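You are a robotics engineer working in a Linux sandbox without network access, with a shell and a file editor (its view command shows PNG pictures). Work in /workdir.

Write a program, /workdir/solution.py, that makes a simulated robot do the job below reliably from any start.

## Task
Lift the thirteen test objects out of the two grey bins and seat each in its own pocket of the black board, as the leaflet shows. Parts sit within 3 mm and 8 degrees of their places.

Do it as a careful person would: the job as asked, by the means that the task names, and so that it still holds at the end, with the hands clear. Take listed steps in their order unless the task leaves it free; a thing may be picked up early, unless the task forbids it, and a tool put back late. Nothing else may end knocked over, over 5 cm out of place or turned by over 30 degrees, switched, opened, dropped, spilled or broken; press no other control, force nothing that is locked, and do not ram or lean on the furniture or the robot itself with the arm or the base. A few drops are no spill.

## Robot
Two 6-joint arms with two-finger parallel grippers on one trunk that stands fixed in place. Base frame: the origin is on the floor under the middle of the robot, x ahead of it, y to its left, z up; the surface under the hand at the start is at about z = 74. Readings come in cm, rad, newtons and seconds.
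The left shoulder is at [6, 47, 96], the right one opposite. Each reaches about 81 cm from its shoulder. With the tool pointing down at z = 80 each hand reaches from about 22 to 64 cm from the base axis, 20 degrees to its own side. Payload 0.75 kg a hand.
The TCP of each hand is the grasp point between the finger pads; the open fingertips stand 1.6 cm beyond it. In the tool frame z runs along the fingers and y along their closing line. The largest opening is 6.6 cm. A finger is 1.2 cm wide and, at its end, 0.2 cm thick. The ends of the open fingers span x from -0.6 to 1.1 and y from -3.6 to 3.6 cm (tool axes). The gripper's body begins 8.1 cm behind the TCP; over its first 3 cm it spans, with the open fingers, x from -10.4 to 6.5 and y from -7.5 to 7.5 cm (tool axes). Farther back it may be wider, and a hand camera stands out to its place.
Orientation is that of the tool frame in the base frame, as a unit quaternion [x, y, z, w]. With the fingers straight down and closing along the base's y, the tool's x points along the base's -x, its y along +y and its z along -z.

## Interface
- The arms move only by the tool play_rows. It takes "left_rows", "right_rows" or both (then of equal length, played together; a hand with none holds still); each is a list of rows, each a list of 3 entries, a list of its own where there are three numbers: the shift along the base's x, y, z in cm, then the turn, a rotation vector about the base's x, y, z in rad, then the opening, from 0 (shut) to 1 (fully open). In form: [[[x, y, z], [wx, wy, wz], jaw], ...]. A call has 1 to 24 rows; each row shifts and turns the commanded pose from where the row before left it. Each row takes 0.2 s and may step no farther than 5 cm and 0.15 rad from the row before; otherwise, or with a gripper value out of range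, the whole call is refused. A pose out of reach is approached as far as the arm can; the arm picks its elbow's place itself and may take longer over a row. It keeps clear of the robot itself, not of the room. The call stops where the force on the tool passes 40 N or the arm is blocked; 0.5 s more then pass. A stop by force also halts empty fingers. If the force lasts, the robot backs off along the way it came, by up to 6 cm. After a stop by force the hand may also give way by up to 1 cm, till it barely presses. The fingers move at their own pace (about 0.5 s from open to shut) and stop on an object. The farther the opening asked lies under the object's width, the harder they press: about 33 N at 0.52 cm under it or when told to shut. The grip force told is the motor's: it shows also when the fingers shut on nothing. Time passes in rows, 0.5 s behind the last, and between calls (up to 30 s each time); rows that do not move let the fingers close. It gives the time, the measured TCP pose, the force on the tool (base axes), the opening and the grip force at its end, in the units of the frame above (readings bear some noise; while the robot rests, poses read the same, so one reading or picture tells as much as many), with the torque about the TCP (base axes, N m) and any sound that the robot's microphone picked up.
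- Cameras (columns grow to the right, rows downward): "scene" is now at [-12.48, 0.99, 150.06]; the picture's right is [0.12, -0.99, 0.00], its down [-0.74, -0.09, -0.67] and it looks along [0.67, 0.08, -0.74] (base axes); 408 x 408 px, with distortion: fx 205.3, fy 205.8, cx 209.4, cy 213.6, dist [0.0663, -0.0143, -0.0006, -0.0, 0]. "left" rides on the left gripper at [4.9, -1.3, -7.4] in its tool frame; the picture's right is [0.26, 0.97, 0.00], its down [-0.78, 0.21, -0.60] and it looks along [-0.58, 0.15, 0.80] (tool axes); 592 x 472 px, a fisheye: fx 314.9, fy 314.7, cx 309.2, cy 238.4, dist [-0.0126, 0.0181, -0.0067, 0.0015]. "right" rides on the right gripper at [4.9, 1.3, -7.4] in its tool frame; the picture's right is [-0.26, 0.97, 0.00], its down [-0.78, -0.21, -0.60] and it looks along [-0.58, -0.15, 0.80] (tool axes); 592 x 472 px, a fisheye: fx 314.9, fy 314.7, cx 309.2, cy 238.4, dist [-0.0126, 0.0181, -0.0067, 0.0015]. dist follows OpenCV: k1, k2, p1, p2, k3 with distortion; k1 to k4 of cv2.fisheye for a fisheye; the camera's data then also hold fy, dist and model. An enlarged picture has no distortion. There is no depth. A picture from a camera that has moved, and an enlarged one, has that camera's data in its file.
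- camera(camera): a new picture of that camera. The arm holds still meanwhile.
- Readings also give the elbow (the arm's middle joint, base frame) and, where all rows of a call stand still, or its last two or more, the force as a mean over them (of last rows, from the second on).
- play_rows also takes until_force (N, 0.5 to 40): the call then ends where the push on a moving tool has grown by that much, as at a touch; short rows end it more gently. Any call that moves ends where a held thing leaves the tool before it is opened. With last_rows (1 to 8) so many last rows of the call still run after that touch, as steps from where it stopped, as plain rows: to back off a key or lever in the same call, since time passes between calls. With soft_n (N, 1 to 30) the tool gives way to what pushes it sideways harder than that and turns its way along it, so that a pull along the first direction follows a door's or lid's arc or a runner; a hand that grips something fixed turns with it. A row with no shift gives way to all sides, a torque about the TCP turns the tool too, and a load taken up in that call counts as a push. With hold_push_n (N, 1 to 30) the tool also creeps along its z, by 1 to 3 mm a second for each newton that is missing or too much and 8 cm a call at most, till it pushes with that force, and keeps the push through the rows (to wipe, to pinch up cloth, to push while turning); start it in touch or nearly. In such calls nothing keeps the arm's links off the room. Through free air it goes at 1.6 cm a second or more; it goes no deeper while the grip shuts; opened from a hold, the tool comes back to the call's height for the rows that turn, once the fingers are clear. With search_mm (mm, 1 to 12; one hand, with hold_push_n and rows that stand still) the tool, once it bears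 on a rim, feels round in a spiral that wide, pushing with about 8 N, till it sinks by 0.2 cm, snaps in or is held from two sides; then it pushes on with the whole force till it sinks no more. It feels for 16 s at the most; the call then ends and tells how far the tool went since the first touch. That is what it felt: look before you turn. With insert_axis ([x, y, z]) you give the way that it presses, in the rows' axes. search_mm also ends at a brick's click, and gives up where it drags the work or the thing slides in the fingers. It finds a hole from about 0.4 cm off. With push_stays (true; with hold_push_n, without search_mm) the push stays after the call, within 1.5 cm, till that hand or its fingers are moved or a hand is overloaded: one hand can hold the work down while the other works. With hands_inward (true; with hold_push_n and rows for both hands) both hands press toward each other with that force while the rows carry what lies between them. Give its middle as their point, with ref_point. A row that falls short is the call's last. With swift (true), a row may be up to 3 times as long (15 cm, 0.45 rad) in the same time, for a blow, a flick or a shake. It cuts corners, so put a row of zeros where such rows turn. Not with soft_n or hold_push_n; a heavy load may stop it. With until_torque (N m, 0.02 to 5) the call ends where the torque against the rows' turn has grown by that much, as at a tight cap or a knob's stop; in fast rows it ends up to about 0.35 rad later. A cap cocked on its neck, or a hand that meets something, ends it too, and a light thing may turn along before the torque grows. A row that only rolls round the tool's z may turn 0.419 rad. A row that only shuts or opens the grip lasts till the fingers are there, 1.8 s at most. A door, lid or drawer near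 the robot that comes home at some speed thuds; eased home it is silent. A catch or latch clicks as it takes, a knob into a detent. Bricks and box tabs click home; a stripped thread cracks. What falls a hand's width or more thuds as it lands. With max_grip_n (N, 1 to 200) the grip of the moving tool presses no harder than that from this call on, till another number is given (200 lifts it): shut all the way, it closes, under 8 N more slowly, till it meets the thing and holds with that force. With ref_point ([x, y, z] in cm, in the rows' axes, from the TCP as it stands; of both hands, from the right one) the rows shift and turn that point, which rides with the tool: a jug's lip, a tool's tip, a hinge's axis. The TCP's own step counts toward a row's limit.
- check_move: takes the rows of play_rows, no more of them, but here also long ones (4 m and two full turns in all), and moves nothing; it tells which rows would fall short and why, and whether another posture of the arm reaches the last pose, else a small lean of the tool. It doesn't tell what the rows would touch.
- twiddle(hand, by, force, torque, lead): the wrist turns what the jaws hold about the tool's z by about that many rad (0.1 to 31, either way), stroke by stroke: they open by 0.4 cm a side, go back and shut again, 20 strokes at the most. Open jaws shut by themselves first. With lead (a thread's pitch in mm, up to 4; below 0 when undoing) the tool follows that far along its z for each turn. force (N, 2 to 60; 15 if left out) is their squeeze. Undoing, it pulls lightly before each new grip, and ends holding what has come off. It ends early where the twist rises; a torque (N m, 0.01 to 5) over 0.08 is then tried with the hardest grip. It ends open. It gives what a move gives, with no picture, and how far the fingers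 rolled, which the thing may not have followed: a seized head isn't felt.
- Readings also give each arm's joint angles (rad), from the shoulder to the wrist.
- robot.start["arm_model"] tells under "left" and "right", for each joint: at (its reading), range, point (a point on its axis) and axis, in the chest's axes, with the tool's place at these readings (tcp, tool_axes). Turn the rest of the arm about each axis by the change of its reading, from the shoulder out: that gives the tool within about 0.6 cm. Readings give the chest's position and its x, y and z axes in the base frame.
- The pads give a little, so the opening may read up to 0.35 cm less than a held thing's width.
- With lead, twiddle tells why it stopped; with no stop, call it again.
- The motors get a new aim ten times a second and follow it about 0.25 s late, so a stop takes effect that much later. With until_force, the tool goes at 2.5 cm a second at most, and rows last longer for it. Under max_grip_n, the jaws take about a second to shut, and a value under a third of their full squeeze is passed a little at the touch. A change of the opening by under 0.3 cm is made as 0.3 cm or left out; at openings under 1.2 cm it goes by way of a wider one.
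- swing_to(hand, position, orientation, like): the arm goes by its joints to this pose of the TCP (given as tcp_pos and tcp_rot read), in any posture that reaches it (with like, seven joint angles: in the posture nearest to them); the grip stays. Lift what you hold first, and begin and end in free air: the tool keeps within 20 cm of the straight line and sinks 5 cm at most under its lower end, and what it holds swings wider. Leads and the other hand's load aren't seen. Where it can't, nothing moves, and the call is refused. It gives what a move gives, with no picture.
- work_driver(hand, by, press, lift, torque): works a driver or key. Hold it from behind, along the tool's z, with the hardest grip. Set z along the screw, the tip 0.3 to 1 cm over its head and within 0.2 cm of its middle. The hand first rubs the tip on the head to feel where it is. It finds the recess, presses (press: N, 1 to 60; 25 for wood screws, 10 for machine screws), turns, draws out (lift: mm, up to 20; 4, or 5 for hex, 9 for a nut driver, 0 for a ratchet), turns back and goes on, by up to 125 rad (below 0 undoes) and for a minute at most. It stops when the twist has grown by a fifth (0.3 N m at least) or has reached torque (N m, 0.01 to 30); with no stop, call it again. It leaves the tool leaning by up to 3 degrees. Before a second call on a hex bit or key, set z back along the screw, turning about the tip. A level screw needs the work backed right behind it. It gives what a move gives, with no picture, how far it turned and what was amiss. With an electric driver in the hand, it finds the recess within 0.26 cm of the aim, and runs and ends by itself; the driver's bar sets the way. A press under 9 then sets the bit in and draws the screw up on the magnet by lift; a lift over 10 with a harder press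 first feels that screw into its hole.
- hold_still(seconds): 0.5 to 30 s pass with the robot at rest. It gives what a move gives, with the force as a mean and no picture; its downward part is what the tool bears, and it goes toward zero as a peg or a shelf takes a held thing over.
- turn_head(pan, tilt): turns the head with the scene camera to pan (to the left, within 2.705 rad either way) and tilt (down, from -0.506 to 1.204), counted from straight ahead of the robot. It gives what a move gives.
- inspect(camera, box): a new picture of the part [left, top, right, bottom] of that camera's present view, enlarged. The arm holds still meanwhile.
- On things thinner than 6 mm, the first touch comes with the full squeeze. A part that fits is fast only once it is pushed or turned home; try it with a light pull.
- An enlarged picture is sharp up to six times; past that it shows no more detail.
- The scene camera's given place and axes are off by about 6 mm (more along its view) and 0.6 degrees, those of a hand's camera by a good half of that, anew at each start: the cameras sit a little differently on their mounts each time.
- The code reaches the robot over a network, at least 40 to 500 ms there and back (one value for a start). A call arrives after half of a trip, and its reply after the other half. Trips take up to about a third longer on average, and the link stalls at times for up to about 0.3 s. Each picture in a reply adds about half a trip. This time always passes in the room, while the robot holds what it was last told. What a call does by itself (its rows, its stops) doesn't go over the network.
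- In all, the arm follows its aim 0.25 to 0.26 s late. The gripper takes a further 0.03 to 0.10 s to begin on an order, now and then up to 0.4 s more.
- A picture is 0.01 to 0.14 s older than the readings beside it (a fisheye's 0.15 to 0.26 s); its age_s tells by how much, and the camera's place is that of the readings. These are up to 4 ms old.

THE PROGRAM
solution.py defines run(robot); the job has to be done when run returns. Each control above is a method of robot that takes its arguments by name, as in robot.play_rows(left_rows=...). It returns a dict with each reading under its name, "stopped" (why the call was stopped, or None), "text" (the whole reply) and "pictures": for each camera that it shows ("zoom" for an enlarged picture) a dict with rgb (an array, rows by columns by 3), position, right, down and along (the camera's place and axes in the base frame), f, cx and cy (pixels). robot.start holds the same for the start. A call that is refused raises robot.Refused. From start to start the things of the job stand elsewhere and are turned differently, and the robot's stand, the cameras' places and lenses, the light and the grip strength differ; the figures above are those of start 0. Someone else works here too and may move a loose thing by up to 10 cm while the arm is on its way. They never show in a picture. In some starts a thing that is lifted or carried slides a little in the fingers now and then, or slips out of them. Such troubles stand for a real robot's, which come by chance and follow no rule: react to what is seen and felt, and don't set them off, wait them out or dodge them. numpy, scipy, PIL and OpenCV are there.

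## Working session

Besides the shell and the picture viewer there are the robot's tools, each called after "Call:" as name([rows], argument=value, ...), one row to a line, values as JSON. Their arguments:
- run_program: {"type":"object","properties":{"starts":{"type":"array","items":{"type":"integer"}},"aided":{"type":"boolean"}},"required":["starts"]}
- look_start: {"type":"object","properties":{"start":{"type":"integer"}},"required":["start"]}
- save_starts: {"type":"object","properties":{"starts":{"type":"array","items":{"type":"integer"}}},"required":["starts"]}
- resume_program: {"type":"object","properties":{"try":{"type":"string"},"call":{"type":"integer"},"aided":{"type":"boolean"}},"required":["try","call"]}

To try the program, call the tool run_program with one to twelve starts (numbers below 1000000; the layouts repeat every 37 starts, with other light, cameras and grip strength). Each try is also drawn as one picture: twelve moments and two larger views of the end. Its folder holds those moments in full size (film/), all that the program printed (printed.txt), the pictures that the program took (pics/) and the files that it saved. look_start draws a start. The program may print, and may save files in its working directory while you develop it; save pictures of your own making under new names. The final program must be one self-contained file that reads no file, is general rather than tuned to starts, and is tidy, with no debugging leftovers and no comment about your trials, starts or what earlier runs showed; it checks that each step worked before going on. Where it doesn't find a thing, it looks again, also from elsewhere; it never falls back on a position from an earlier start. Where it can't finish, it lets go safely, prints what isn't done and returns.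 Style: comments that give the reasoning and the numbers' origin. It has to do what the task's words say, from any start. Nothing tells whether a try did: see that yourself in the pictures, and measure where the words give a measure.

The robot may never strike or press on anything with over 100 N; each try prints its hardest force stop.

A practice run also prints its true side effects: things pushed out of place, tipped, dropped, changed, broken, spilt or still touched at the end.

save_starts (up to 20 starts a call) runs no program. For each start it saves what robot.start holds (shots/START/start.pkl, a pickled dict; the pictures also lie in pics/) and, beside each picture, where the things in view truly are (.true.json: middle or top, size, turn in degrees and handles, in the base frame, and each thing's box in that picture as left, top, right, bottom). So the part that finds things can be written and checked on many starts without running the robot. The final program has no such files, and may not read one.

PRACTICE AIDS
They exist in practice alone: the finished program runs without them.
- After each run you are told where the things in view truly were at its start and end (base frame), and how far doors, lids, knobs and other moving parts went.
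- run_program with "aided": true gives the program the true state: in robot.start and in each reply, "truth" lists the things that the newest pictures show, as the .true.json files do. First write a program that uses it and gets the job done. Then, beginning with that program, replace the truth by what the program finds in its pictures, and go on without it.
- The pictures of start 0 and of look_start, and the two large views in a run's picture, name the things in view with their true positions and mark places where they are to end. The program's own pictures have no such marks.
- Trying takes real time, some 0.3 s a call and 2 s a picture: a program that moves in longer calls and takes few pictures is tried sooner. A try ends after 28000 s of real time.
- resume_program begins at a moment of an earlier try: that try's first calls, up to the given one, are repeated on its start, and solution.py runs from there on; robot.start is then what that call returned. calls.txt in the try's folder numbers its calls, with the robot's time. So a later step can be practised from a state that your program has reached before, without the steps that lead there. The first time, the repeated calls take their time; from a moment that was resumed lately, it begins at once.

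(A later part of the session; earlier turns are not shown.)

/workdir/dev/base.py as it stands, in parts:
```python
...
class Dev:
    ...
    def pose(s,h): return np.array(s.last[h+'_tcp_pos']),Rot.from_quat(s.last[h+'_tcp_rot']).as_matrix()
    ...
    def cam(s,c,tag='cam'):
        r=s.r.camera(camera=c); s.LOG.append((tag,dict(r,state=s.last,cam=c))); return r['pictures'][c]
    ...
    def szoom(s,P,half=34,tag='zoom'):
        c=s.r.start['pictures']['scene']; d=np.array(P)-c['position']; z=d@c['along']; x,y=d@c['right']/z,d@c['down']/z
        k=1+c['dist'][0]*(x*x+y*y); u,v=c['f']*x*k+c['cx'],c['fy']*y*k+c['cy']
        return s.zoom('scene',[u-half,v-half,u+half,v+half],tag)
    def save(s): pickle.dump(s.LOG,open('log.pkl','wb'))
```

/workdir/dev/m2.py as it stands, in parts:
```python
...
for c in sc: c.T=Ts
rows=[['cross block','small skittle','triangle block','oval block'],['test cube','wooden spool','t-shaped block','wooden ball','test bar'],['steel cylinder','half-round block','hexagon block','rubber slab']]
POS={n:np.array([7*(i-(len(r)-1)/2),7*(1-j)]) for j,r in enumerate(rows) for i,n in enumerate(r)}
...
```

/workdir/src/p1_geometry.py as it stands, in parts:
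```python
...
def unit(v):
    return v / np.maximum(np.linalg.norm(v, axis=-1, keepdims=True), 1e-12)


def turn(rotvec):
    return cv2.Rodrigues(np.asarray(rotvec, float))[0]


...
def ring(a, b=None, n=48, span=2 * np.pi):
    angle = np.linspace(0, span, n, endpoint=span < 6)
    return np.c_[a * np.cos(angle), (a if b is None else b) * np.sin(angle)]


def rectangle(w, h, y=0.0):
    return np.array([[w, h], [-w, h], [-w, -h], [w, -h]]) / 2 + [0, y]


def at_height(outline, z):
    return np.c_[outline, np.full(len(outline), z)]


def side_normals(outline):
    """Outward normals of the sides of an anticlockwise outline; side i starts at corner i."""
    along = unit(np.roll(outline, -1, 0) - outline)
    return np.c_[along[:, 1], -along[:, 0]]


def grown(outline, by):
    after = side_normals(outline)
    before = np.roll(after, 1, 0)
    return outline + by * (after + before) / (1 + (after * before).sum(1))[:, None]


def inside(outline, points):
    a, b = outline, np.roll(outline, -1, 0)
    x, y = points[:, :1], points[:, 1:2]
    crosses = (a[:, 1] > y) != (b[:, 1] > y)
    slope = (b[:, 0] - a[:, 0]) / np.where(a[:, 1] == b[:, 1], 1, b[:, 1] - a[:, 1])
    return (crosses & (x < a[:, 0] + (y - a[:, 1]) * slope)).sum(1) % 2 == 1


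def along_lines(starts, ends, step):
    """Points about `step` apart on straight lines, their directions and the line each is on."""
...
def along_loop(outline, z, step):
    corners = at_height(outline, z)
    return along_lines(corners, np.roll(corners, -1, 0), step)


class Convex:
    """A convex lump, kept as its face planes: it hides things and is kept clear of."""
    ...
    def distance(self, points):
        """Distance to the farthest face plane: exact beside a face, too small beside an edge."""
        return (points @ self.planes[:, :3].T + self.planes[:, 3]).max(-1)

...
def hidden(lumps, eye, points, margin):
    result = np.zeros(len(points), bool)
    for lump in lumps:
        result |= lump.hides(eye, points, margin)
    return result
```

View /workdir/dev/a.png

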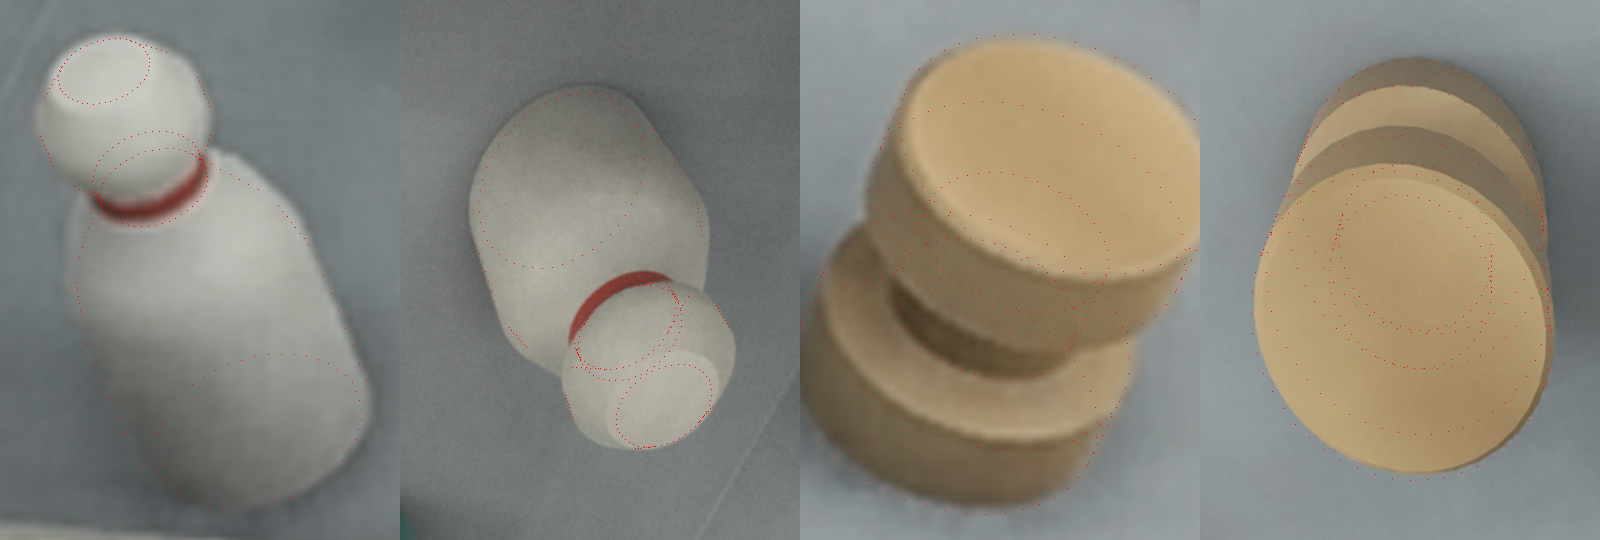

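```bash
cd /workdir
cat > src/p2_models.py <<'EOF'
# ----------------------------------------------------------------------------------------------
# The kit. Its dimensions were measured by fitting these models to enlarged pictures. Only shapes
# are given here: where anything stands is always taken from the pictures.
# ----------------------------------------------------------------------------------------------

TABLE_Z = 74.0
BEVEL = 0.05  # the parts' edges are broken by this much, which shrinks their outlines

# An edge sample carries a key: the way log(RGB) changes from outside to inside. As a difference
# of logarithms it doesn't depend on exposure or colour cast. The zero key takes any change.
ANY, DARKER, LIGHTER = np.zeros(3), -np.ones(3) / 3 ** 0.5, np.ones(3) / 3 ** 0.5


def chroma(rgb):
    logs = np.log(np.asarray(rgb, np.float32) + 12)  # 12 keeps the grain of black from growing
    return logs - logs.mean(-1, keepdims=True)


def edge_samples(eye, points, directions, outward, keys, keep=True):
    """Rows of point, direction and key; the direction is such that direction x sight is outward."""
    sign = np.sign((np.cross(directions, points - eye) * outward).sum(1, keepdims=True) + 1e-12)
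    rows = np.c_[points, directions * sign, np.broadcast_to(keys, points.shape)]
    return rows[np.broadcast_to(keep, len(rows))]


class Solid:
    """A test object, in a frame at half its height with z up as it sits in its pocket.

    downs: the directions that can point down when it lies on something flat.
    pinches: (closing axis, middle of the two contacts, width, cost) of the ways to grip it.
    """

    axial = False  # looks the same at any turn about z

    def __init__(self, name, rgb, outline, height, lumps, downs, pinches):
        self.name, self.outline, self.height, self.lumps = name, outline, height, lumps
        self.chroma = chroma(rgb)
        self.coloured = np.linalg.norm(self.chroma) > 0.2
        self.key = unit(self.chroma) if self.coloured else ANY
        self.hull = Convex(np.vstack([lump.corners for lump in lumps]))
        self.downs = [-UP] + [unit(np.array(d, float)) for d in downs]
        self.pinches = [(unit(np.array(a, float)), np.array(m, float), w, c) for a, m, w, c in pinches]
        self.twins = self.find_twins()

    def find_twins(self):
        """The turns after which the solid looks the same."""
        spins = [turn(UP * a) for a in np.arange(0, 360, 30) * DEG]
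        tips = [turn(np.array(v) * 90 * DEG) for v in
                ((0, 0, 0), (2, 0, 0), (1, 0, 0), (-1, 0, 0), (0, 1, 0), (0, -1, 0))]
        corners = self.hull.corners
        return [R for R in (s @ t for t in tips for s in spins[:1 if self.axial else None])
                if np.abs(self.hull.distance(corners @ R.T)).max() < 0.03]

    def like(self, T, other):
        """Of the poses that look the same as T, the one least turned from `other`."""
        options = [T[:3, :3] @ twin for twin in self.twins]
        if self.axial:
            spins = [R.T @ other[:3, :3] for R in options]
            options = [R @ turn(UP * np.arctan2(s[1, 0] - s[0, 1], s[0, 0] + s[1, 1]))
                       for R, s in zip(options, spins)]
        return pose(max(options, key=lambda R: np.trace(R.T @ other[:3, :3])), T[:3, 3])

    def resting(self, down, x, y, floor, yaw):
        """The pose on a level floor with the direction `down` pointing down."""
        tip = Rotation.align_vectors([-UP], [down])[0].as_matrix()
        return pose(turn(UP * yaw) @ tip, (x, y, floor + (self.hull.corners @ down).max()))

    def yaws(self, down, step):
        """The turns about the vertical that give different looks, about `step` apart."""
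        if self.axial and abs(down[2]) > 0.9:
            return np.zeros(1)
        order = sum(twin @ down @ down > 0.99 for twin in self.twins)
        order = len(self.twins) if self.axial else order
        return np.linspace(0, 2 * np.pi / order, int(np.ceil(2 * np.pi / order / step)), endpoint=False)

    def edges(self, eye, step):
        rows = self.raw_edges(eye, step)
        if len(self.lumps) > 1:
            rows = rows[~hidden(self.lumps, eye, rows[:, :3], -0.08)]
            # An outline seen against the solid itself shows no change of colour.
            beside = rows[:, :3] + 0.15 * unit(np.cross(rows[:, 3:6], rows[:, :3] - eye))
            rows[hidden(self.lumps, eye, beside + 8 * unit(beside - eye), 0), 6:] = ANY
        return rows

    def creases(self, eye, points, directions, a, b, sharp=True):
        """Samples of the visible edges between faces with the normals a and b."""
        sight = eye - points
        sees_a, sees_b = (sight * a).sum(1) > 0, (sight * b).sum(1) > 0
        rim = sees_a != sees_b
        # A broken edge shows as an outline where its bevel meets the face that is seen more steeply.
        flatter = np.where((np.abs((sight * a).sum(1)) < np.abs((sight * b).sum(1)))[:, None], a, b)
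        inward = -unit(a + b - flatter * ((a + b) * flatter).sum(1, keepdims=True))
        points = points + BEVEL * inward * (rim & sharp)[:, None]
        return edge_samples(eye, points, directions, a + b, self.key * rim[:, None],
                            rim | (sharp & sees_a))


class Prism(Solid):
    def __init__(self, name, rgb, outline, height, downs, pinches, pieces=None):
        lumps = [Convex(np.vstack([at_height(p, height / 2), at_height(p, -height / 2)]))
                 for p in pieces or [outline[::1 + len(outline) // 24]]]
        super().__init__(name, rgb, outline, height, lumps, downs, pinches)

    def raw_edges(self, eye, step):
        sides, half = at_height(side_normals(self.outline), 0), self.height / 2
        rows = []
        for end in (1, -1):
            points, directions, side = along_loop(self.outline, end * half, step)
            rows.append(self.creases(eye, points, directions, sides[side], np.tile(end * UP, (len(side), 1))))
        before = np.roll(sides, 1, 0)
        sharp = (sides * before).sum(1) < 0.9
        sight = eye - at_height(self.outline, 0)
        shown = sharp | (((sight * sides).sum(1) > 0) != ((sight * before).sum(1) > 0))
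        if shown.any():
            corners = self.outline[shown]
            points, directions, i = along_lines(at_height(corners, -half), at_height(corners, half), step)
            rows.append(self.creases(eye, points, directions, sides[shown][i], before[shown][i], sharp[shown][i]))
        return np.vstack(rows)


class Turned(Solid):
    """A lathe-turned solid. Its profile runs from foot to top as (radius, height above the foot)."""

    axial = True

    def __init__(self, name, rgb, profile, cuts, pinches):
        height = profile[-1][1]
        self.profile = np.array(profile, float) - [0, height / 2]
        lumps = [Convex(np.vstack([at_height(ring(r, n=16), z) for r, z in self.profile[a:b + 1]]))
                 for a, b in zip([0] + cuts, cuts + [len(profile)])]
        super().__init__(name, rgb, ring(self.profile[:, 0].max()), height, lumps, [(1, 0, 0)], pinches)

    def raw_edges(self, eye, step):
        slopes = np.vstack([[0, -1], side_normals(self.profile)[:-1], [0, 1]])
        rows = []

        def swept(radial, z, angle):
            return np.c_[radial * np.cos(angle), radial * np.sin(angle), z + 0 * angle]

        for (r, z), a, b in zip(self.profile, slopes[:-1], slopes[1:]):
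            angle = np.linspace(0, 2 * np.pi, int(2 * np.pi * r / step) + 1, endpoint=False)
            points, sight = swept(r, z, angle), eye - swept(r, z, angle)
            na, nb = swept(*a, angle), swept(*b, angle)
            sees_a, sees_b = (sight * na).sum(1) > 0, (sight * nb).sum(1) > 0
            rim = (sees_a != sees_b) & (a[0] * b[1] - a[1] * b[0] > 0)
            rows.append(edge_samples(eye, points, swept(1, 0, angle + np.pi / 2), na + nb, self.key * rim[:, None],
                                     rim | (sees_a & sees_b & (abs(b[1]) > 0.9 or abs(a[1]) > 0.9) & (a @ b < 0.8))))
        # The sides' outlines lie where the surface's normal is square to the line of sight.
        points, along, i = along_lines(at_height(self.profile[:-1], 0), at_height(self.profile[1:], 0), step)
        r, z, nr, nz = points[:, 0], points[:, 1], slopes[i + 1, 0], slopes[i + 1, 1]
        cosine = (r - nz * (eye[2] - z) / np.maximum(nr, 1e-6)) / max(np.hypot(eye[0], eye[1]), 1e-6)
        for side in (1, -1):
            angle = np.arctan2(eye[1], eye[0]) + side * np.arccos(np.clip(cosine, -1, 1))
            rows.append(edge_samples(eye, swept(r, z, angle), swept(along[:, 0], along[:, 1], angle),
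                                     swept(nr, nz, angle), self.key, np.abs(cosine) < 1))
        return np.vstack(rows)


class Ball(Solid):
    axial = True

    def __init__(self, name, rgb, radius):
        self.radius = radius
        shell = np.vstack([at_height(ring(radius * np.cos(a), n=12), radius * np.sin(a))
                           for a in np.linspace(-88, 88, 9) * DEG])
        super().__init__(name, rgb, ring(radius), 2 * radius, [Convex(shell)], [],
                         [((0, 1, 0), (0, 0, 0), 2 * radius, 0)])

    def like(self, T, other):
        return pose(other[:3, :3], T[:3, 3])

    def raw_edges(self, eye, step):
        share = self.radius / np.linalg.norm(eye)
        across = np.linalg.svd(eye[None])[2][1:]
        outward = ring(1, n=int(2 * np.pi * self.radius / step)) @ across
        points = eye * share ** 2 + outward * self.radius * np.sqrt(1 - share ** 2)
        return edge_samples(eye, points, np.cross(unit(eye), outward), outward, self.key)


def block_pinches(height, *ways):
    """Pinches across an upright block at (angle, x, y, width, cost), and one from end to end.

    The pads take it 0.9 cm under its top, which keeps the fingertips off the board as it is
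    seated, or at half height, which suits a block that has to be stood up again."""
    return [((np.cos(a * DEG), np.sin(a * DEG), 0), (x, y, z), w, cost + extra)
            for a, x, y, w, cost in ways for z, extra in ((height / 2 - 0.9, 0), (0, 1))]


def box(name, rgb, length, width, height):
    downs = [(1, 0, 0), (0, 1, 0)] if length != width else []
    pinches = block_pinches(height, (0, 0, 0, length, 0.3 * (length > width)), (90, 0, 0, width, 0))
    return Prism(name, rgb, rectangle(length, width), height, downs, pinches + [(UP, (0, 0, 0), height, 0)])


def make_solids():
    arm = np.array([[2.2, -0.8], [2.2, 0.8], [0.8, 0.8]])
    cross = np.vstack([arm @ turn(UP * k * np.pi / 2)[:2, :2].T for k in range(4)])
    tee = np.array([[2.2, 0], [2.2, 1.6], [-2.2, 1.6], [-2.2, 0], [-0.8, 0], [-0.8, -1.6], [0.8, -1.6], [0.8, 0]])
    triangle = ring(2.6, n=3) @ turn(UP * np.pi / 2)[:2, :2].T
    half_round = ring(2.3, n=17, span=np.pi) - [0, 1.0]
    return [
        Prism("oval block", (48, 150, 140), ring(2.4, 1.4), 3.0, [(0, 1, 0)],
              block_pinches(3.0, (90, 0, 0, 2.8, 0), (0, 0, 0, 4.8, 1.5)) + [(UP, (0, 0, 0), 3.0, 0)]),
        Prism("triangle block", (62, 145, 75), triangle, 3.2, [(0, -1, 0)],
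              block_pinches(3.2, (90, 0, 0.65, 3.9, 0)) + [(UP, (0, 0, 0), 3.2, 0)]),
        Turned("small skittle", (190, 188, 180),
               [(1.25, 0), (1.35, 0.1), (1.35, 3.0), (1.15, 3.7), (0.62, 4.45), (0.62, 4.7),
                (0.9, 5.3), (0.88, 5.85), (0.55, 6.4)], [4, 5], [((0, 1, 0), (0, 0, -0.8), 2.7, 0)]),
        Prism("cross block", (195, 165, 45), cross, 3.2, [(1, 0, 0), (1, 1, 0)],
              block_pinches(3.2, (0, 0, 0, 4.4, 0)) + [(UP, (0, 0, 0), 3.2, 0)],
              [rectangle(4.4, 1.6), rectangle(1.6, 4.4)]),
        box("test bar", (130, 85, 58), 4.8, 2.1, 3.0),
        Ball("wooden ball", (205, 100, 75), 2.1),
        Prism("t-shaped block", (110, 65, 140), tee, 3.2, [(0, 1, 0), (0, -1, 0), (1, 0, 0), (1.6, -1.4, 0)],
              block_pinches(3.2, (0, 0, 0.8, 4.4, 0), (90, 0, 0, 3.2, 0)) + [(UP, (0, 0.5, 0), 3.2, 0)],
              [rectangle(4.4, 1.6, 0.8), rectangle(1.6, 3.2)]),
        Turned("wooden spool", (180, 145, 95),
               [(1.55, 0), (1.7, 0.15), (1.7, 1.3), (1.0, 1.6), (1.0, 2.8), (1.7, 3.1), (1.7, 4.25), (1.55, 4.4)],
               [3, 4], [((0, 1, 0), (0, 0, 1.5), 3.4, 0), (UP, (0, 0, 0), 4.4, 0)]),
        box("test cube", (175, 50, 42), 3.2, 3.2, 3.2),
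        box("rubber slab", (105, 107, 112), 5.0, 1.4, 2.8),
        Prism("hexagon block", (52, 85, 160), ring(2.0, n=6), 3.4, [(0, 1, 0)],
              block_pinches(3.4, (90, 0, 0, 3.46, 0), (0, 0, 0, 4.0, 2)) + [(UP, (0, 0, 0), 3.4, 0)]),
        Prism("half-round block", (200, 125, 140), half_round, 3.2, [(0, -1, 0), (0, 1, 0)],
              block_pinches(3.2, (90, 0, 0.15, 2.3, 0), (0, 0, -0.8, 4.6, 3)) + [(UP, (0, 0, 0), 3.2, 0)]),
        Turned("steel cylinder", (125, 125, 125), [(0.88, 0), (1.0, 0.12), (1.0, 4.68), (0.88, 4.8)], [],
               [((0, 1, 0), (0, 0, 1.0), 2.0, 0), ((0, 1, 0), (0, 0, 0), 2.0, 0.5)]),
    ]


SOLIDS = make_solids()  # in the leaflet's order: far row, middle row, near row, each from the right


class Board:
    """The black board, in a frame in the middle of its top: x to the robot's right, y away from it."""

    name = "board"
    TOP_Z, DEPTH, PLAY, CHAMFER, PITCH = 75.8, 1.17, 0.075, 0.15, 7.0
    RGB = (58, 60, 64)

    def __init__(self):
        self.outline = rectangle(35, 21)
        self.lumps = [Convex(np.vstack([at_height(self.outline, z) for z in (0, TABLE_Z - self.TOP_Z)]))]
        places = [(x * self.PITCH, y * self.PITCH) for y, count in ((1, 4), (0, 5), (-1, 4))
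                  for x in (count - 1) / 2 - np.arange(count)]
        self.places = dict(zip(SOLIDS, np.array(places)))
        # The ball's pocket is narrower than the ball, which only dips into it.
        self.pockets = {s: grown(s.outline, -0.1 if isinstance(s, Ball) else self.PLAY) + place
                        for s, place in self.places.items()}
        self.filled = set()

    def seat(self, solid):
        return pose(t=(*self.places[solid], solid.height / 2 - self.DEPTH))

    def edges(self, eye, step):
        points, directions, side = along_loop(self.outline, 0, 2 * step)
        outward = at_height(side_normals(self.outline)[side], 0)
        points[((eye - points) * outward).sum(1) > 0, 2] = TABLE_Z - self.TOP_Z  # a near side shows its foot
        rows = [edge_samples(eye, points, directions, outward, DARKER)]
        for solid, wall in self.pockets.items():
            if solid in self.filled:
                continue
            floor_key = solid.key if solid.coloured else LIGHTER
            mouth, normals = grown(wall, self.CHAMFER), at_height(side_normals(wall), 0)

            def seen_through(outline, z, p):
                return inside(outline, p + (eye - p) * ((z - p[:, 2]) / (eye[2] - p[:, 2]))[:, None])

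            for outline, z in ((mouth, 0), (wall, -self.CHAMFER), (wall, -self.DEPTH)):
                points, directions, side = along_loop(outline, z, step)
                lean = ((eye - points) * normals[side]).sum(1) / (eye[2] - z)
                # Over the near rim the coloured floor shows, or else the dark far wall.
                over_floor = seen_through(wall, -self.DEPTH, points)
                keys = np.where(((lean > 0) & over_floor | (z == -self.DEPTH))[:, None], floor_key, DARKER)
                if z == 0:  # seen flatter than 45 degrees, the chamfer hides itself
                    keep = lean > 1
                elif z == -self.CHAMFER:
                    keep = seen_through(mouth, 0, points) & (np.abs(lean) > 0.1)
                else:
                    keep = seen_through(mouth, 0, points) & seen_through(wall, -self.CHAMFER, points) & (lean < -0.1)
                rows.append(edge_samples(eye, points, directions, normals[side], keys, keep))
        return np.vstack(rows)


class Bin:
    """A grey bin with sloping walls, in a frame in the middle of its floor, with the board's axes."""

    name = "bin"
    FLOOR_Z, DEPTH, WALL, OFFSET = 74.4, 4.02, 0.28, 33.5

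    def __init__(self):
        self.floor, self.rim = rectangle(23.86, 24.84), rectangle(27.96, 28.9)
        loops = [at_height(self.floor, 0), at_height(grown(self.floor, 0.1), TABLE_Z - self.FLOOR_Z),
                 at_height(self.rim, self.DEPTH), at_height(grown(self.rim, -self.WALL), self.DEPTH)]
        self.lumps = [Convex(np.vstack([loop[[i - 1, i]] for loop in loops])) for i in range(4)]

    def edges(self, eye, step):
        # The rim's top is a light stripe: lighter than the walls inside it, and it stands out
        # against the table by its cooler colour.
        points, directions, side = along_loop(self.rim, self.DEPTH, 2 * step)
        outward = at_height(side_normals(self.rim)[side], 0)
        cooler = unit(np.array([-0.5, -0.3, 0.8]))
        return np.vstack([edge_samples(eye, points, directions, outward, cooler),
                          edge_samples(eye, points - self.WALL * outward, directions, outward, DARKER)])


class Gripper:
    """The hand in the tool frame. A finger is a wedge whose tip is 1 cm wide and 0.17 cm thick."""

    name = "fingers"
    FULL, TIP_Z = 6.6, 1.72
    PAD = np.array([0.3, 0, 1.0])  # the point between the pads that is put on a pinch
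    # Cuts across a finger: z, the span in x, and the span outward from the pad.
    CUTS = np.array([(TIP_Z, -0.17, 0.83, 0.0, 0.17), (-3.6, -2.0, 1.9, 0.49, 2.5), (-4.6, -2.7, 2.65, 0.58, 2.75),
                     (-5.4, -2.7, 2.65, 0.65, 2.75), (-6.0, -2.0, 2.0, 0.7, 2.75), (-7.6, -2.0, 2.0, 0.7, 2.75)])

    def __init__(self, side):
        self.width = self.FULL
        self.finger = np.array([[(x0, y0, z), (x1, y0, z), (x1, y1, z), (x0, y1, z)] for z, x0, x1, y0, y1 in self.CUTS])
        self.pieces = [(sign, Convex(self.finger[a:b].reshape(-1, 3) * [1, sign, 1]))
                       for sign in (1, -1) for a, b in ((0, 2), (1, 6))]
        # Boxes (x, y, z spans) round the rail, the hand camera, and the bracket on the far side.
        camera_y = -1.3 * side
        boxes = [((-2.6, 2.6), (-7.5, 7.5), (-10, -7.3)), ((3.9, 6.6), (camera_y - 1.3, camera_y + 1.3), (-8.9, -6.5)),
                 ((-11.2, 3.2), (-2.5, 2.5), (-13.5, -8.6))]
        self.body = np.vstack([self.skin(np.array([[(x[0], y[0], h), (x[1], y[0], h), (x[1], y[1], h), (x[0], y[1], h)]
                                                   for h in z]), 1.2) for x, y, z in boxes])
        self.finger_skin = np.vstack([self.skin(self.finger[:2], 0.5), self.skin(self.finger[1:], 1.0)])

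    @staticmethod
    def skin(cuts, step):
        """Points about `step` apart round a stack of four-cornered cuts."""
        points = []
        for a, b in zip(cuts[:-1], cuts[1:]):
            for share in np.linspace(0, 1, int(abs(b[0, 2] - a[0, 2]) / step) + 2):
                loop = a + (b - a) * share
                points += [loop, along_lines(loop, np.roll(loop, -1, 0), 1.6 * step)[0]]
        return np.vstack(points)

    def points(self, width):
        finger = self.finger_skin + [0, width / 2, 0]
        return np.vstack([finger, finger * [1, -1, 1], self.body])

    @property
    def lumps(self):
        return [piece.at(pose(t=(0, sign * self.width / 2, 0))) for sign, piece in self.pieces]

    def edges(self, eye, step):
        """The three lines that outline each open finger's end in the hand camera."""
        tip, root = self.finger[0], self.finger[1]
        points, directions, line = along_lines(np.array([tip[2], tip[1], tip[0]]),
                                               np.array([tip[2] + 0.65 * (root[2] - tip[2]), tip[0], root[0]]), step)
        outward = np.array([(1, 1, 0), (0, -1, 1), (-1, -1, 0)])[line]
        return np.vstack([edge_samples(eye, (points + [0, self.width / 2, 0]) * mirror, directions * mirror,
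                                       outward * mirror, DARKER) for mirror in ([1, 1, 1], [1, -1, 1])])


EOF
cat > solution.py <<'EOF'
import sys,time; sys.path.insert(0,'/workdir/dev')
from base import *
def run(robot):
    d=Dev(robot)
    try:
        d.last=robot.turn_head(pan=0,tilt=0.85)
        rows={}
        for h,s in(('left',1),('right',-1)):
            rows[h+'_rows']=[[list((np.array([24,54*s,102])-d.cmd[h][0])/14),[0,0,0],1]]*14
        d.last=robot.play_rows(**rows)
        c=d.cam('scene','wide'); d.r.start['pictures']['scene']=c
        d.cam('left','park'); d.cam('right','park')
        d.szoom((55,0,76),int(c['f']*0.4),'mid')
        T=robot.start['truth']; y0=np.mean([np.mean([t['centre'][1] for t in T if t['centre'][1]*s>0]) for s in(1,-1)])
        for y in (0,34,-34): d.szoom((55,y+y0,76),int(max(34,c['f']*0.2)),'scene')
    finally: d.save()
EOF
```

```text
(no output)
```

Call:
run_program(starts=[1,2,3,6,7], aided=true)

```text
start 1: the program ran to its end; ended at 7 s after 9 calls; force stops 0; side effects: none; picture: runs/007_start1/film.png
truly, at the start (base frame, cm): cross block middle [61.9, -32.0, 76.0], turned -63.0 degrees; small skittle middle [53.3, 28.4, 77.6], turned 1.0 degrees; triangle block middle [49.9, -28.9, 76.0], turned -117.0 degrees; oval block middle [46.3, 33.0, 75.9], turned -34.0 degrees; test cube middle [60.4, -22.3, 76.0], turned -25.0 degrees; wooden spool middle [51.7, -37.3, 76.6], turned 78.0 degrees; t-shaped block middle [52.9, 34.5, 76.0], turned -90.0 degrees; wooden ball middle [65.9, 45.5, 76.5], turned -158.0 degrees; test bar middle [49.7, -22.5, 75.9], turned -19.0 degrees; steel cylinder middle [58.0, 37.9, 76.8], turned 66.0 degrees; half-round block middle [57.0, 44.2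, 76.0], turned -69.0 degrees; hexagon block middle [48.7, 44.7, 76.1], turned 31.0 degrees; rubber slab middle [55.3, -27.6, 75.8], turned -88.0 degrees
truly, at the end (base frame, cm): cross block middle [61.9, -32.0, 76.0], turned -63.0 degrees; small skittle middle [53.3, 28.4, 77.6], turned 1.0 degrees; triangle block middle [49.9, -28.9, 76.0], turned -117.0 degrees; oval block middle [46.3, 33.0, 75.9], turned -34.0 degrees; test cube middle [60.4, -22.3, 76.0], turned -25.0 degrees; wooden spool middle [51.7, -37.3, 76.6], turned 78.0 degrees; t-shaped block middle [52.9, 34.5, 76.0], turned -90.0 degrees; wooden ball middle [65.9, 45.5, 76.5], turned -158.0 degrees; test bar middle [49.7, -22.5, 75.9], turned -19.0 degrees; steel cylinder middle [58.0, 37.9, 76.8], turned 66.0 degrees; half-round block middle [57.0, 44.2, 76.0], turned -69.0 degrees; hexagon block middle [48.7, 44.7, 76.1], turned 31.0 degrees; rubber slab middle [55.3, -27.6, 75.8], turned -88.0 degrees

start 2: the program ran to its end; ended at 8 s after 9 calls; force stops 0; side effects: none; picture: runs/007_start2/film.png
truly, at the start (base frame, cm): cross block middle [60.4, -37.4, 76.0], turned 39.0 degrees; small skittle middle [52.3, 22.9, 77.6], turned 101.0 degrees; triangle block middle [47.3, -33.9, 76.0], turned -130.0 degrees; oval block middle [57.4, 38.3, 75.9], turned 84.0 degrees; test cube middle [62.1, -25.5, 76.0], turned -164.0 degrees; wooden spool middle [46.4, -43.0, 76.6], turned 134.0 degrees; t-shaped block middle [47.1, 41.1, 76.0], turned 71.0 degrees; wooden ball middle [50.8, 33.7, 76.5], turned 150.0 degrees; test bar middle [55.4, -29.6, 75.9], turned 85.0 degrees; steel cylinder middle [45.1, 34.5, 76.8], turned -78.0 degrees; half-round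 block middle [45.7, 26.3, 76.0], turned -110.0 degrees; hexagon block middle [61.2, 27.7, 76.1], turned -17.0 degrees; rubber slab middle [53.5, -40.7, 75.8], turned 55.0 degrees
truly, at the end (base frame, cm): cross block middle [60.4, -37.4, 76.0], turned 39.0 degrees; small skittle middle [52.3, 22.9, 77.6], turned 101.0 degrees; triangle block middle [47.3, -33.9, 76.0], turned -130.0 degrees; oval block middle [57.4, 38.3, 75.9], turned 84.0 degrees; test cube middle [62.1, -25.5, 76.0], turned -164.0 degrees; wooden spool middle [46.4, -43.0, 76.6], turned 134.0 degrees; t-shaped block middle [47.1, 41.1, 76.0], turned 71.0 degrees; wooden ball middle [50.8, 33.7, 76.5], turned 150.0 degrees; test bar middle [55.4, -29.6, 75.9], turned 85.0 degrees; steel cylinder middle [45.1, 34.5, 76.8], turned -78.0 degrees; half-round block middle [45.7, 26.3, 76.0], turned -110.0 degrees; hexagon block middle [61.2, 27.7, 76.1], turned -17.0 degrees; rubber slab middle [53.5, -40.7, 75.8], turned 55.0 degrees

start 3: the program ran to its end; ended at 7 s after 9 calls; force stops 0; side effects: none; picture: runs/007_start3/film.png
truly, at the start (base frame, cm): cross block middle [49.4, -16.3, 76.0], turned 73.0 degrees; small skittle middle [62.6, 41.3, 77.6], turned 174.0 degrees; triangle block middle [51.9, -24.9, 76.0], turned -80.0 degrees; oval block middle [56.7, 45.2, 75.9], turned -112.0 degrees; test cube middle [59.8, -23.6, 76.0], turned -179.0 degrees; wooden spool middle [49.4, -31.0, 76.6], turned -81.0 degrees; t-shaped block middle [56.7, 38.2, 76.0], turned 125.0 degrees; wooden ball middle [50.1, 37.0, 76.5], turned 176.0 degrees; test bar middle [57.8, -15.7, 75.9], turned 43.0 degrees; steel cylinder middle [44.2, 36.4, 76.8], turned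 115.0 degrees; half-round block middle [64.3, 34.5, 76.0], turned -20.0 degrees; hexagon block middle [50.6, 51.4, 76.1], turned 83.0 degrees; rubber slab middle [55.4, -32.3, 75.8], turned -158.0 degrees
truly, at the end (base frame, cm): cross block middle [49.4, -16.3, 76.0], turned 73.0 degrees; small skittle middle [62.6, 41.3, 77.6], turned 174.0 degrees; triangle block middle [51.9, -24.9, 76.0], turned -80.0 degrees; oval block middle [56.7, 45.2, 75.9], turned -112.0 degrees; test cube middle [59.8, -23.6, 76.0], turned -179.0 degrees; wooden spool middle [49.4, -31.0, 76.6], turned -81.0 degrees; t-shaped block middle [56.7, 38.2, 76.0], turned 125.0 degrees; wooden ball middle [50.1, 37.0, 76.5], turned 176.0 degrees; test bar middle [57.8, -15.7, 75.9], turned 43.0 degrees; steel cylinder middle [44.2, 36.4, 76.8], turned 115.0 degrees; half-round block middle [64.3, 34.5, 76.0], turned -20.0 degrees; hexagon block middle [50.6, 51.4, 76.1], turned 83.0 degrees; rubber slab middle [55.4, -32.3, 75.8], turned -158.0 degrees

start 6: the program ran to its end; ended at 6 s after 9 calls; force stops 0; side effects: none; picture: runs/007_start6/film.png
truly, at the start (base frame, cm): cross block middle [63.9, -41.0, 76.0], turned -84.0 degrees; small skittle middle [64.1, 21.1, 77.6], turned -82.0 degrees; triangle block middle [56.1, -34.3, 76.0], turned 7.0 degrees; oval block middle [51.2, 20.9, 75.9], turned 102.0 degrees; test cube middle [56.4, -41.4, 76.0], turned 111.0 degrees; wooden spool middle [48.5, -46.1, 76.6], turned 66.0 degrees; t-shaped block middle [53.5, 28.0, 76.0], turned -59.0 degrees; wooden ball middle [53.0, 36.7, 76.5], turned 99.0 degrees; test bar middle [46.0, -29.4, 75.9], turned 120.0 degrees; steel cylinder middle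 [47.7, 39.0, 76.8], turned -71.0 degrees; half-round block middle [62.5, 30.0, 76.0], turned 46.0 degrees; hexagon block middle [45.0, 22.9, 76.1], turned -76.0 degrees; rubber slab middle [57.5, -47.5, 75.8], turned -158.0 degrees
truly, at the end (base frame, cm): cross block middle [63.9, -41.0, 76.0], turned -84.0 degrees; small skittle middle [64.1, 21.1, 77.6], turned -82.0 degrees; triangle block middle [56.1, -34.3, 76.0], turned 7.0 degrees; oval block middle [51.2, 20.9, 75.9], turned 102.0 degrees; test cube middle [56.4, -41.4, 76.0], turned 111.0 degrees; wooden spool middle [48.5, -46.1, 76.6], turned 66.0 degrees; t-shaped block middle [53.5, 28.0, 76.0], turned -59.0 degrees; wooden ball middle [53.0, 36.7, 76.5], turned 99.0 degrees; test bar middle [46.0, -29.4, 75.9], turned 120.0 degrees; steel cylinder middle [47.7, 39.0, 76.8], turned -71.0 degrees; half-round block middle [62.5, 30.0, 76.0], turned 46.0 degrees; hexagon block middle [45.0, 22.9, 76.1], turned -76.0 degrees; rubber slab middle [57.5, -47.5, 75.8], turned -158.0 degrees

start 7: the program ran to its end; ended at 5 s after 9 calls; force stops 0; side effects: none; picture: runs/007_start7/film.png
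truly, at the start (base frame, cm): cross block middle [62.2, -26.3, 76.0], turned 159.0 degrees; small skittle middle [52.0, 34.3, 77.6], turned 105.0 degrees; triangle block middle [46.5, -18.3, 76.0], turned -86.0 degrees; oval block middle [48.8, 45.7, 75.9], turned 127.0 degrees; test cube middle [56.8, -14.7, 76.0], turned 84.0 degrees; wooden spool middle [52.8, -22.1, 76.6], turned -29.0 degrees; t-shaped block middle [62.2, 36.2, 76.0], turned -48.0 degrees; wooden ball middle [56.4, 47.2, 76.5], turned -120.0 degrees; test bar middle [45.4, -26.1, 75.9], turned -136.0 degrees; steel cylinder middle [43.7, 33.3, 76.8], turned 129.0 degrees; half-round block middle [63.3, 43.6, 76.0], turned -55.0 degrees; hexagon block middle [64.2, 50.5, 76.1], turned -56.0 degrees; rubber slab middle [53.9, -31.1, 75.8], turned 38.0 degrees
truly, at the end (base frame, cm): cross block middle [62.2, -26.3, 76.0], turned 159.0 degrees; small skittle middle [52.0, 34.3, 77.6], turned 105.0 degrees; triangle block middle [46.5, -18.3, 76.0], turned -86.0 degrees; oval block middle [48.8, 45.7, 75.9], turned 127.0 degrees; test cube middle [56.8, -14.7, 76.0], turned 84.0 degrees; wooden spool middle [52.8, -22.1, 76.6], turned -29.0 degrees; t-shaped block middle [62.2, 36.2, 76.0], turned -48.0 degrees; wooden ball middle [56.4, 47.2, 76.5], turned -120.0 degrees; test bar middle [45.4, -26.1, 75.9], turned -136.0 degrees; steel cylinder middle [43.7, 33.3, 76.8], turned 129.0 degrees; half-round block middle [63.3, 43.6, 76.0], turned -55.0 degrees; hexagon block middle [64.2, 50.5, 76.1], turned -56.0 degrees; rubber slab middle [53.9, -31.1, 75.8], turned 38.0 degrees
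```

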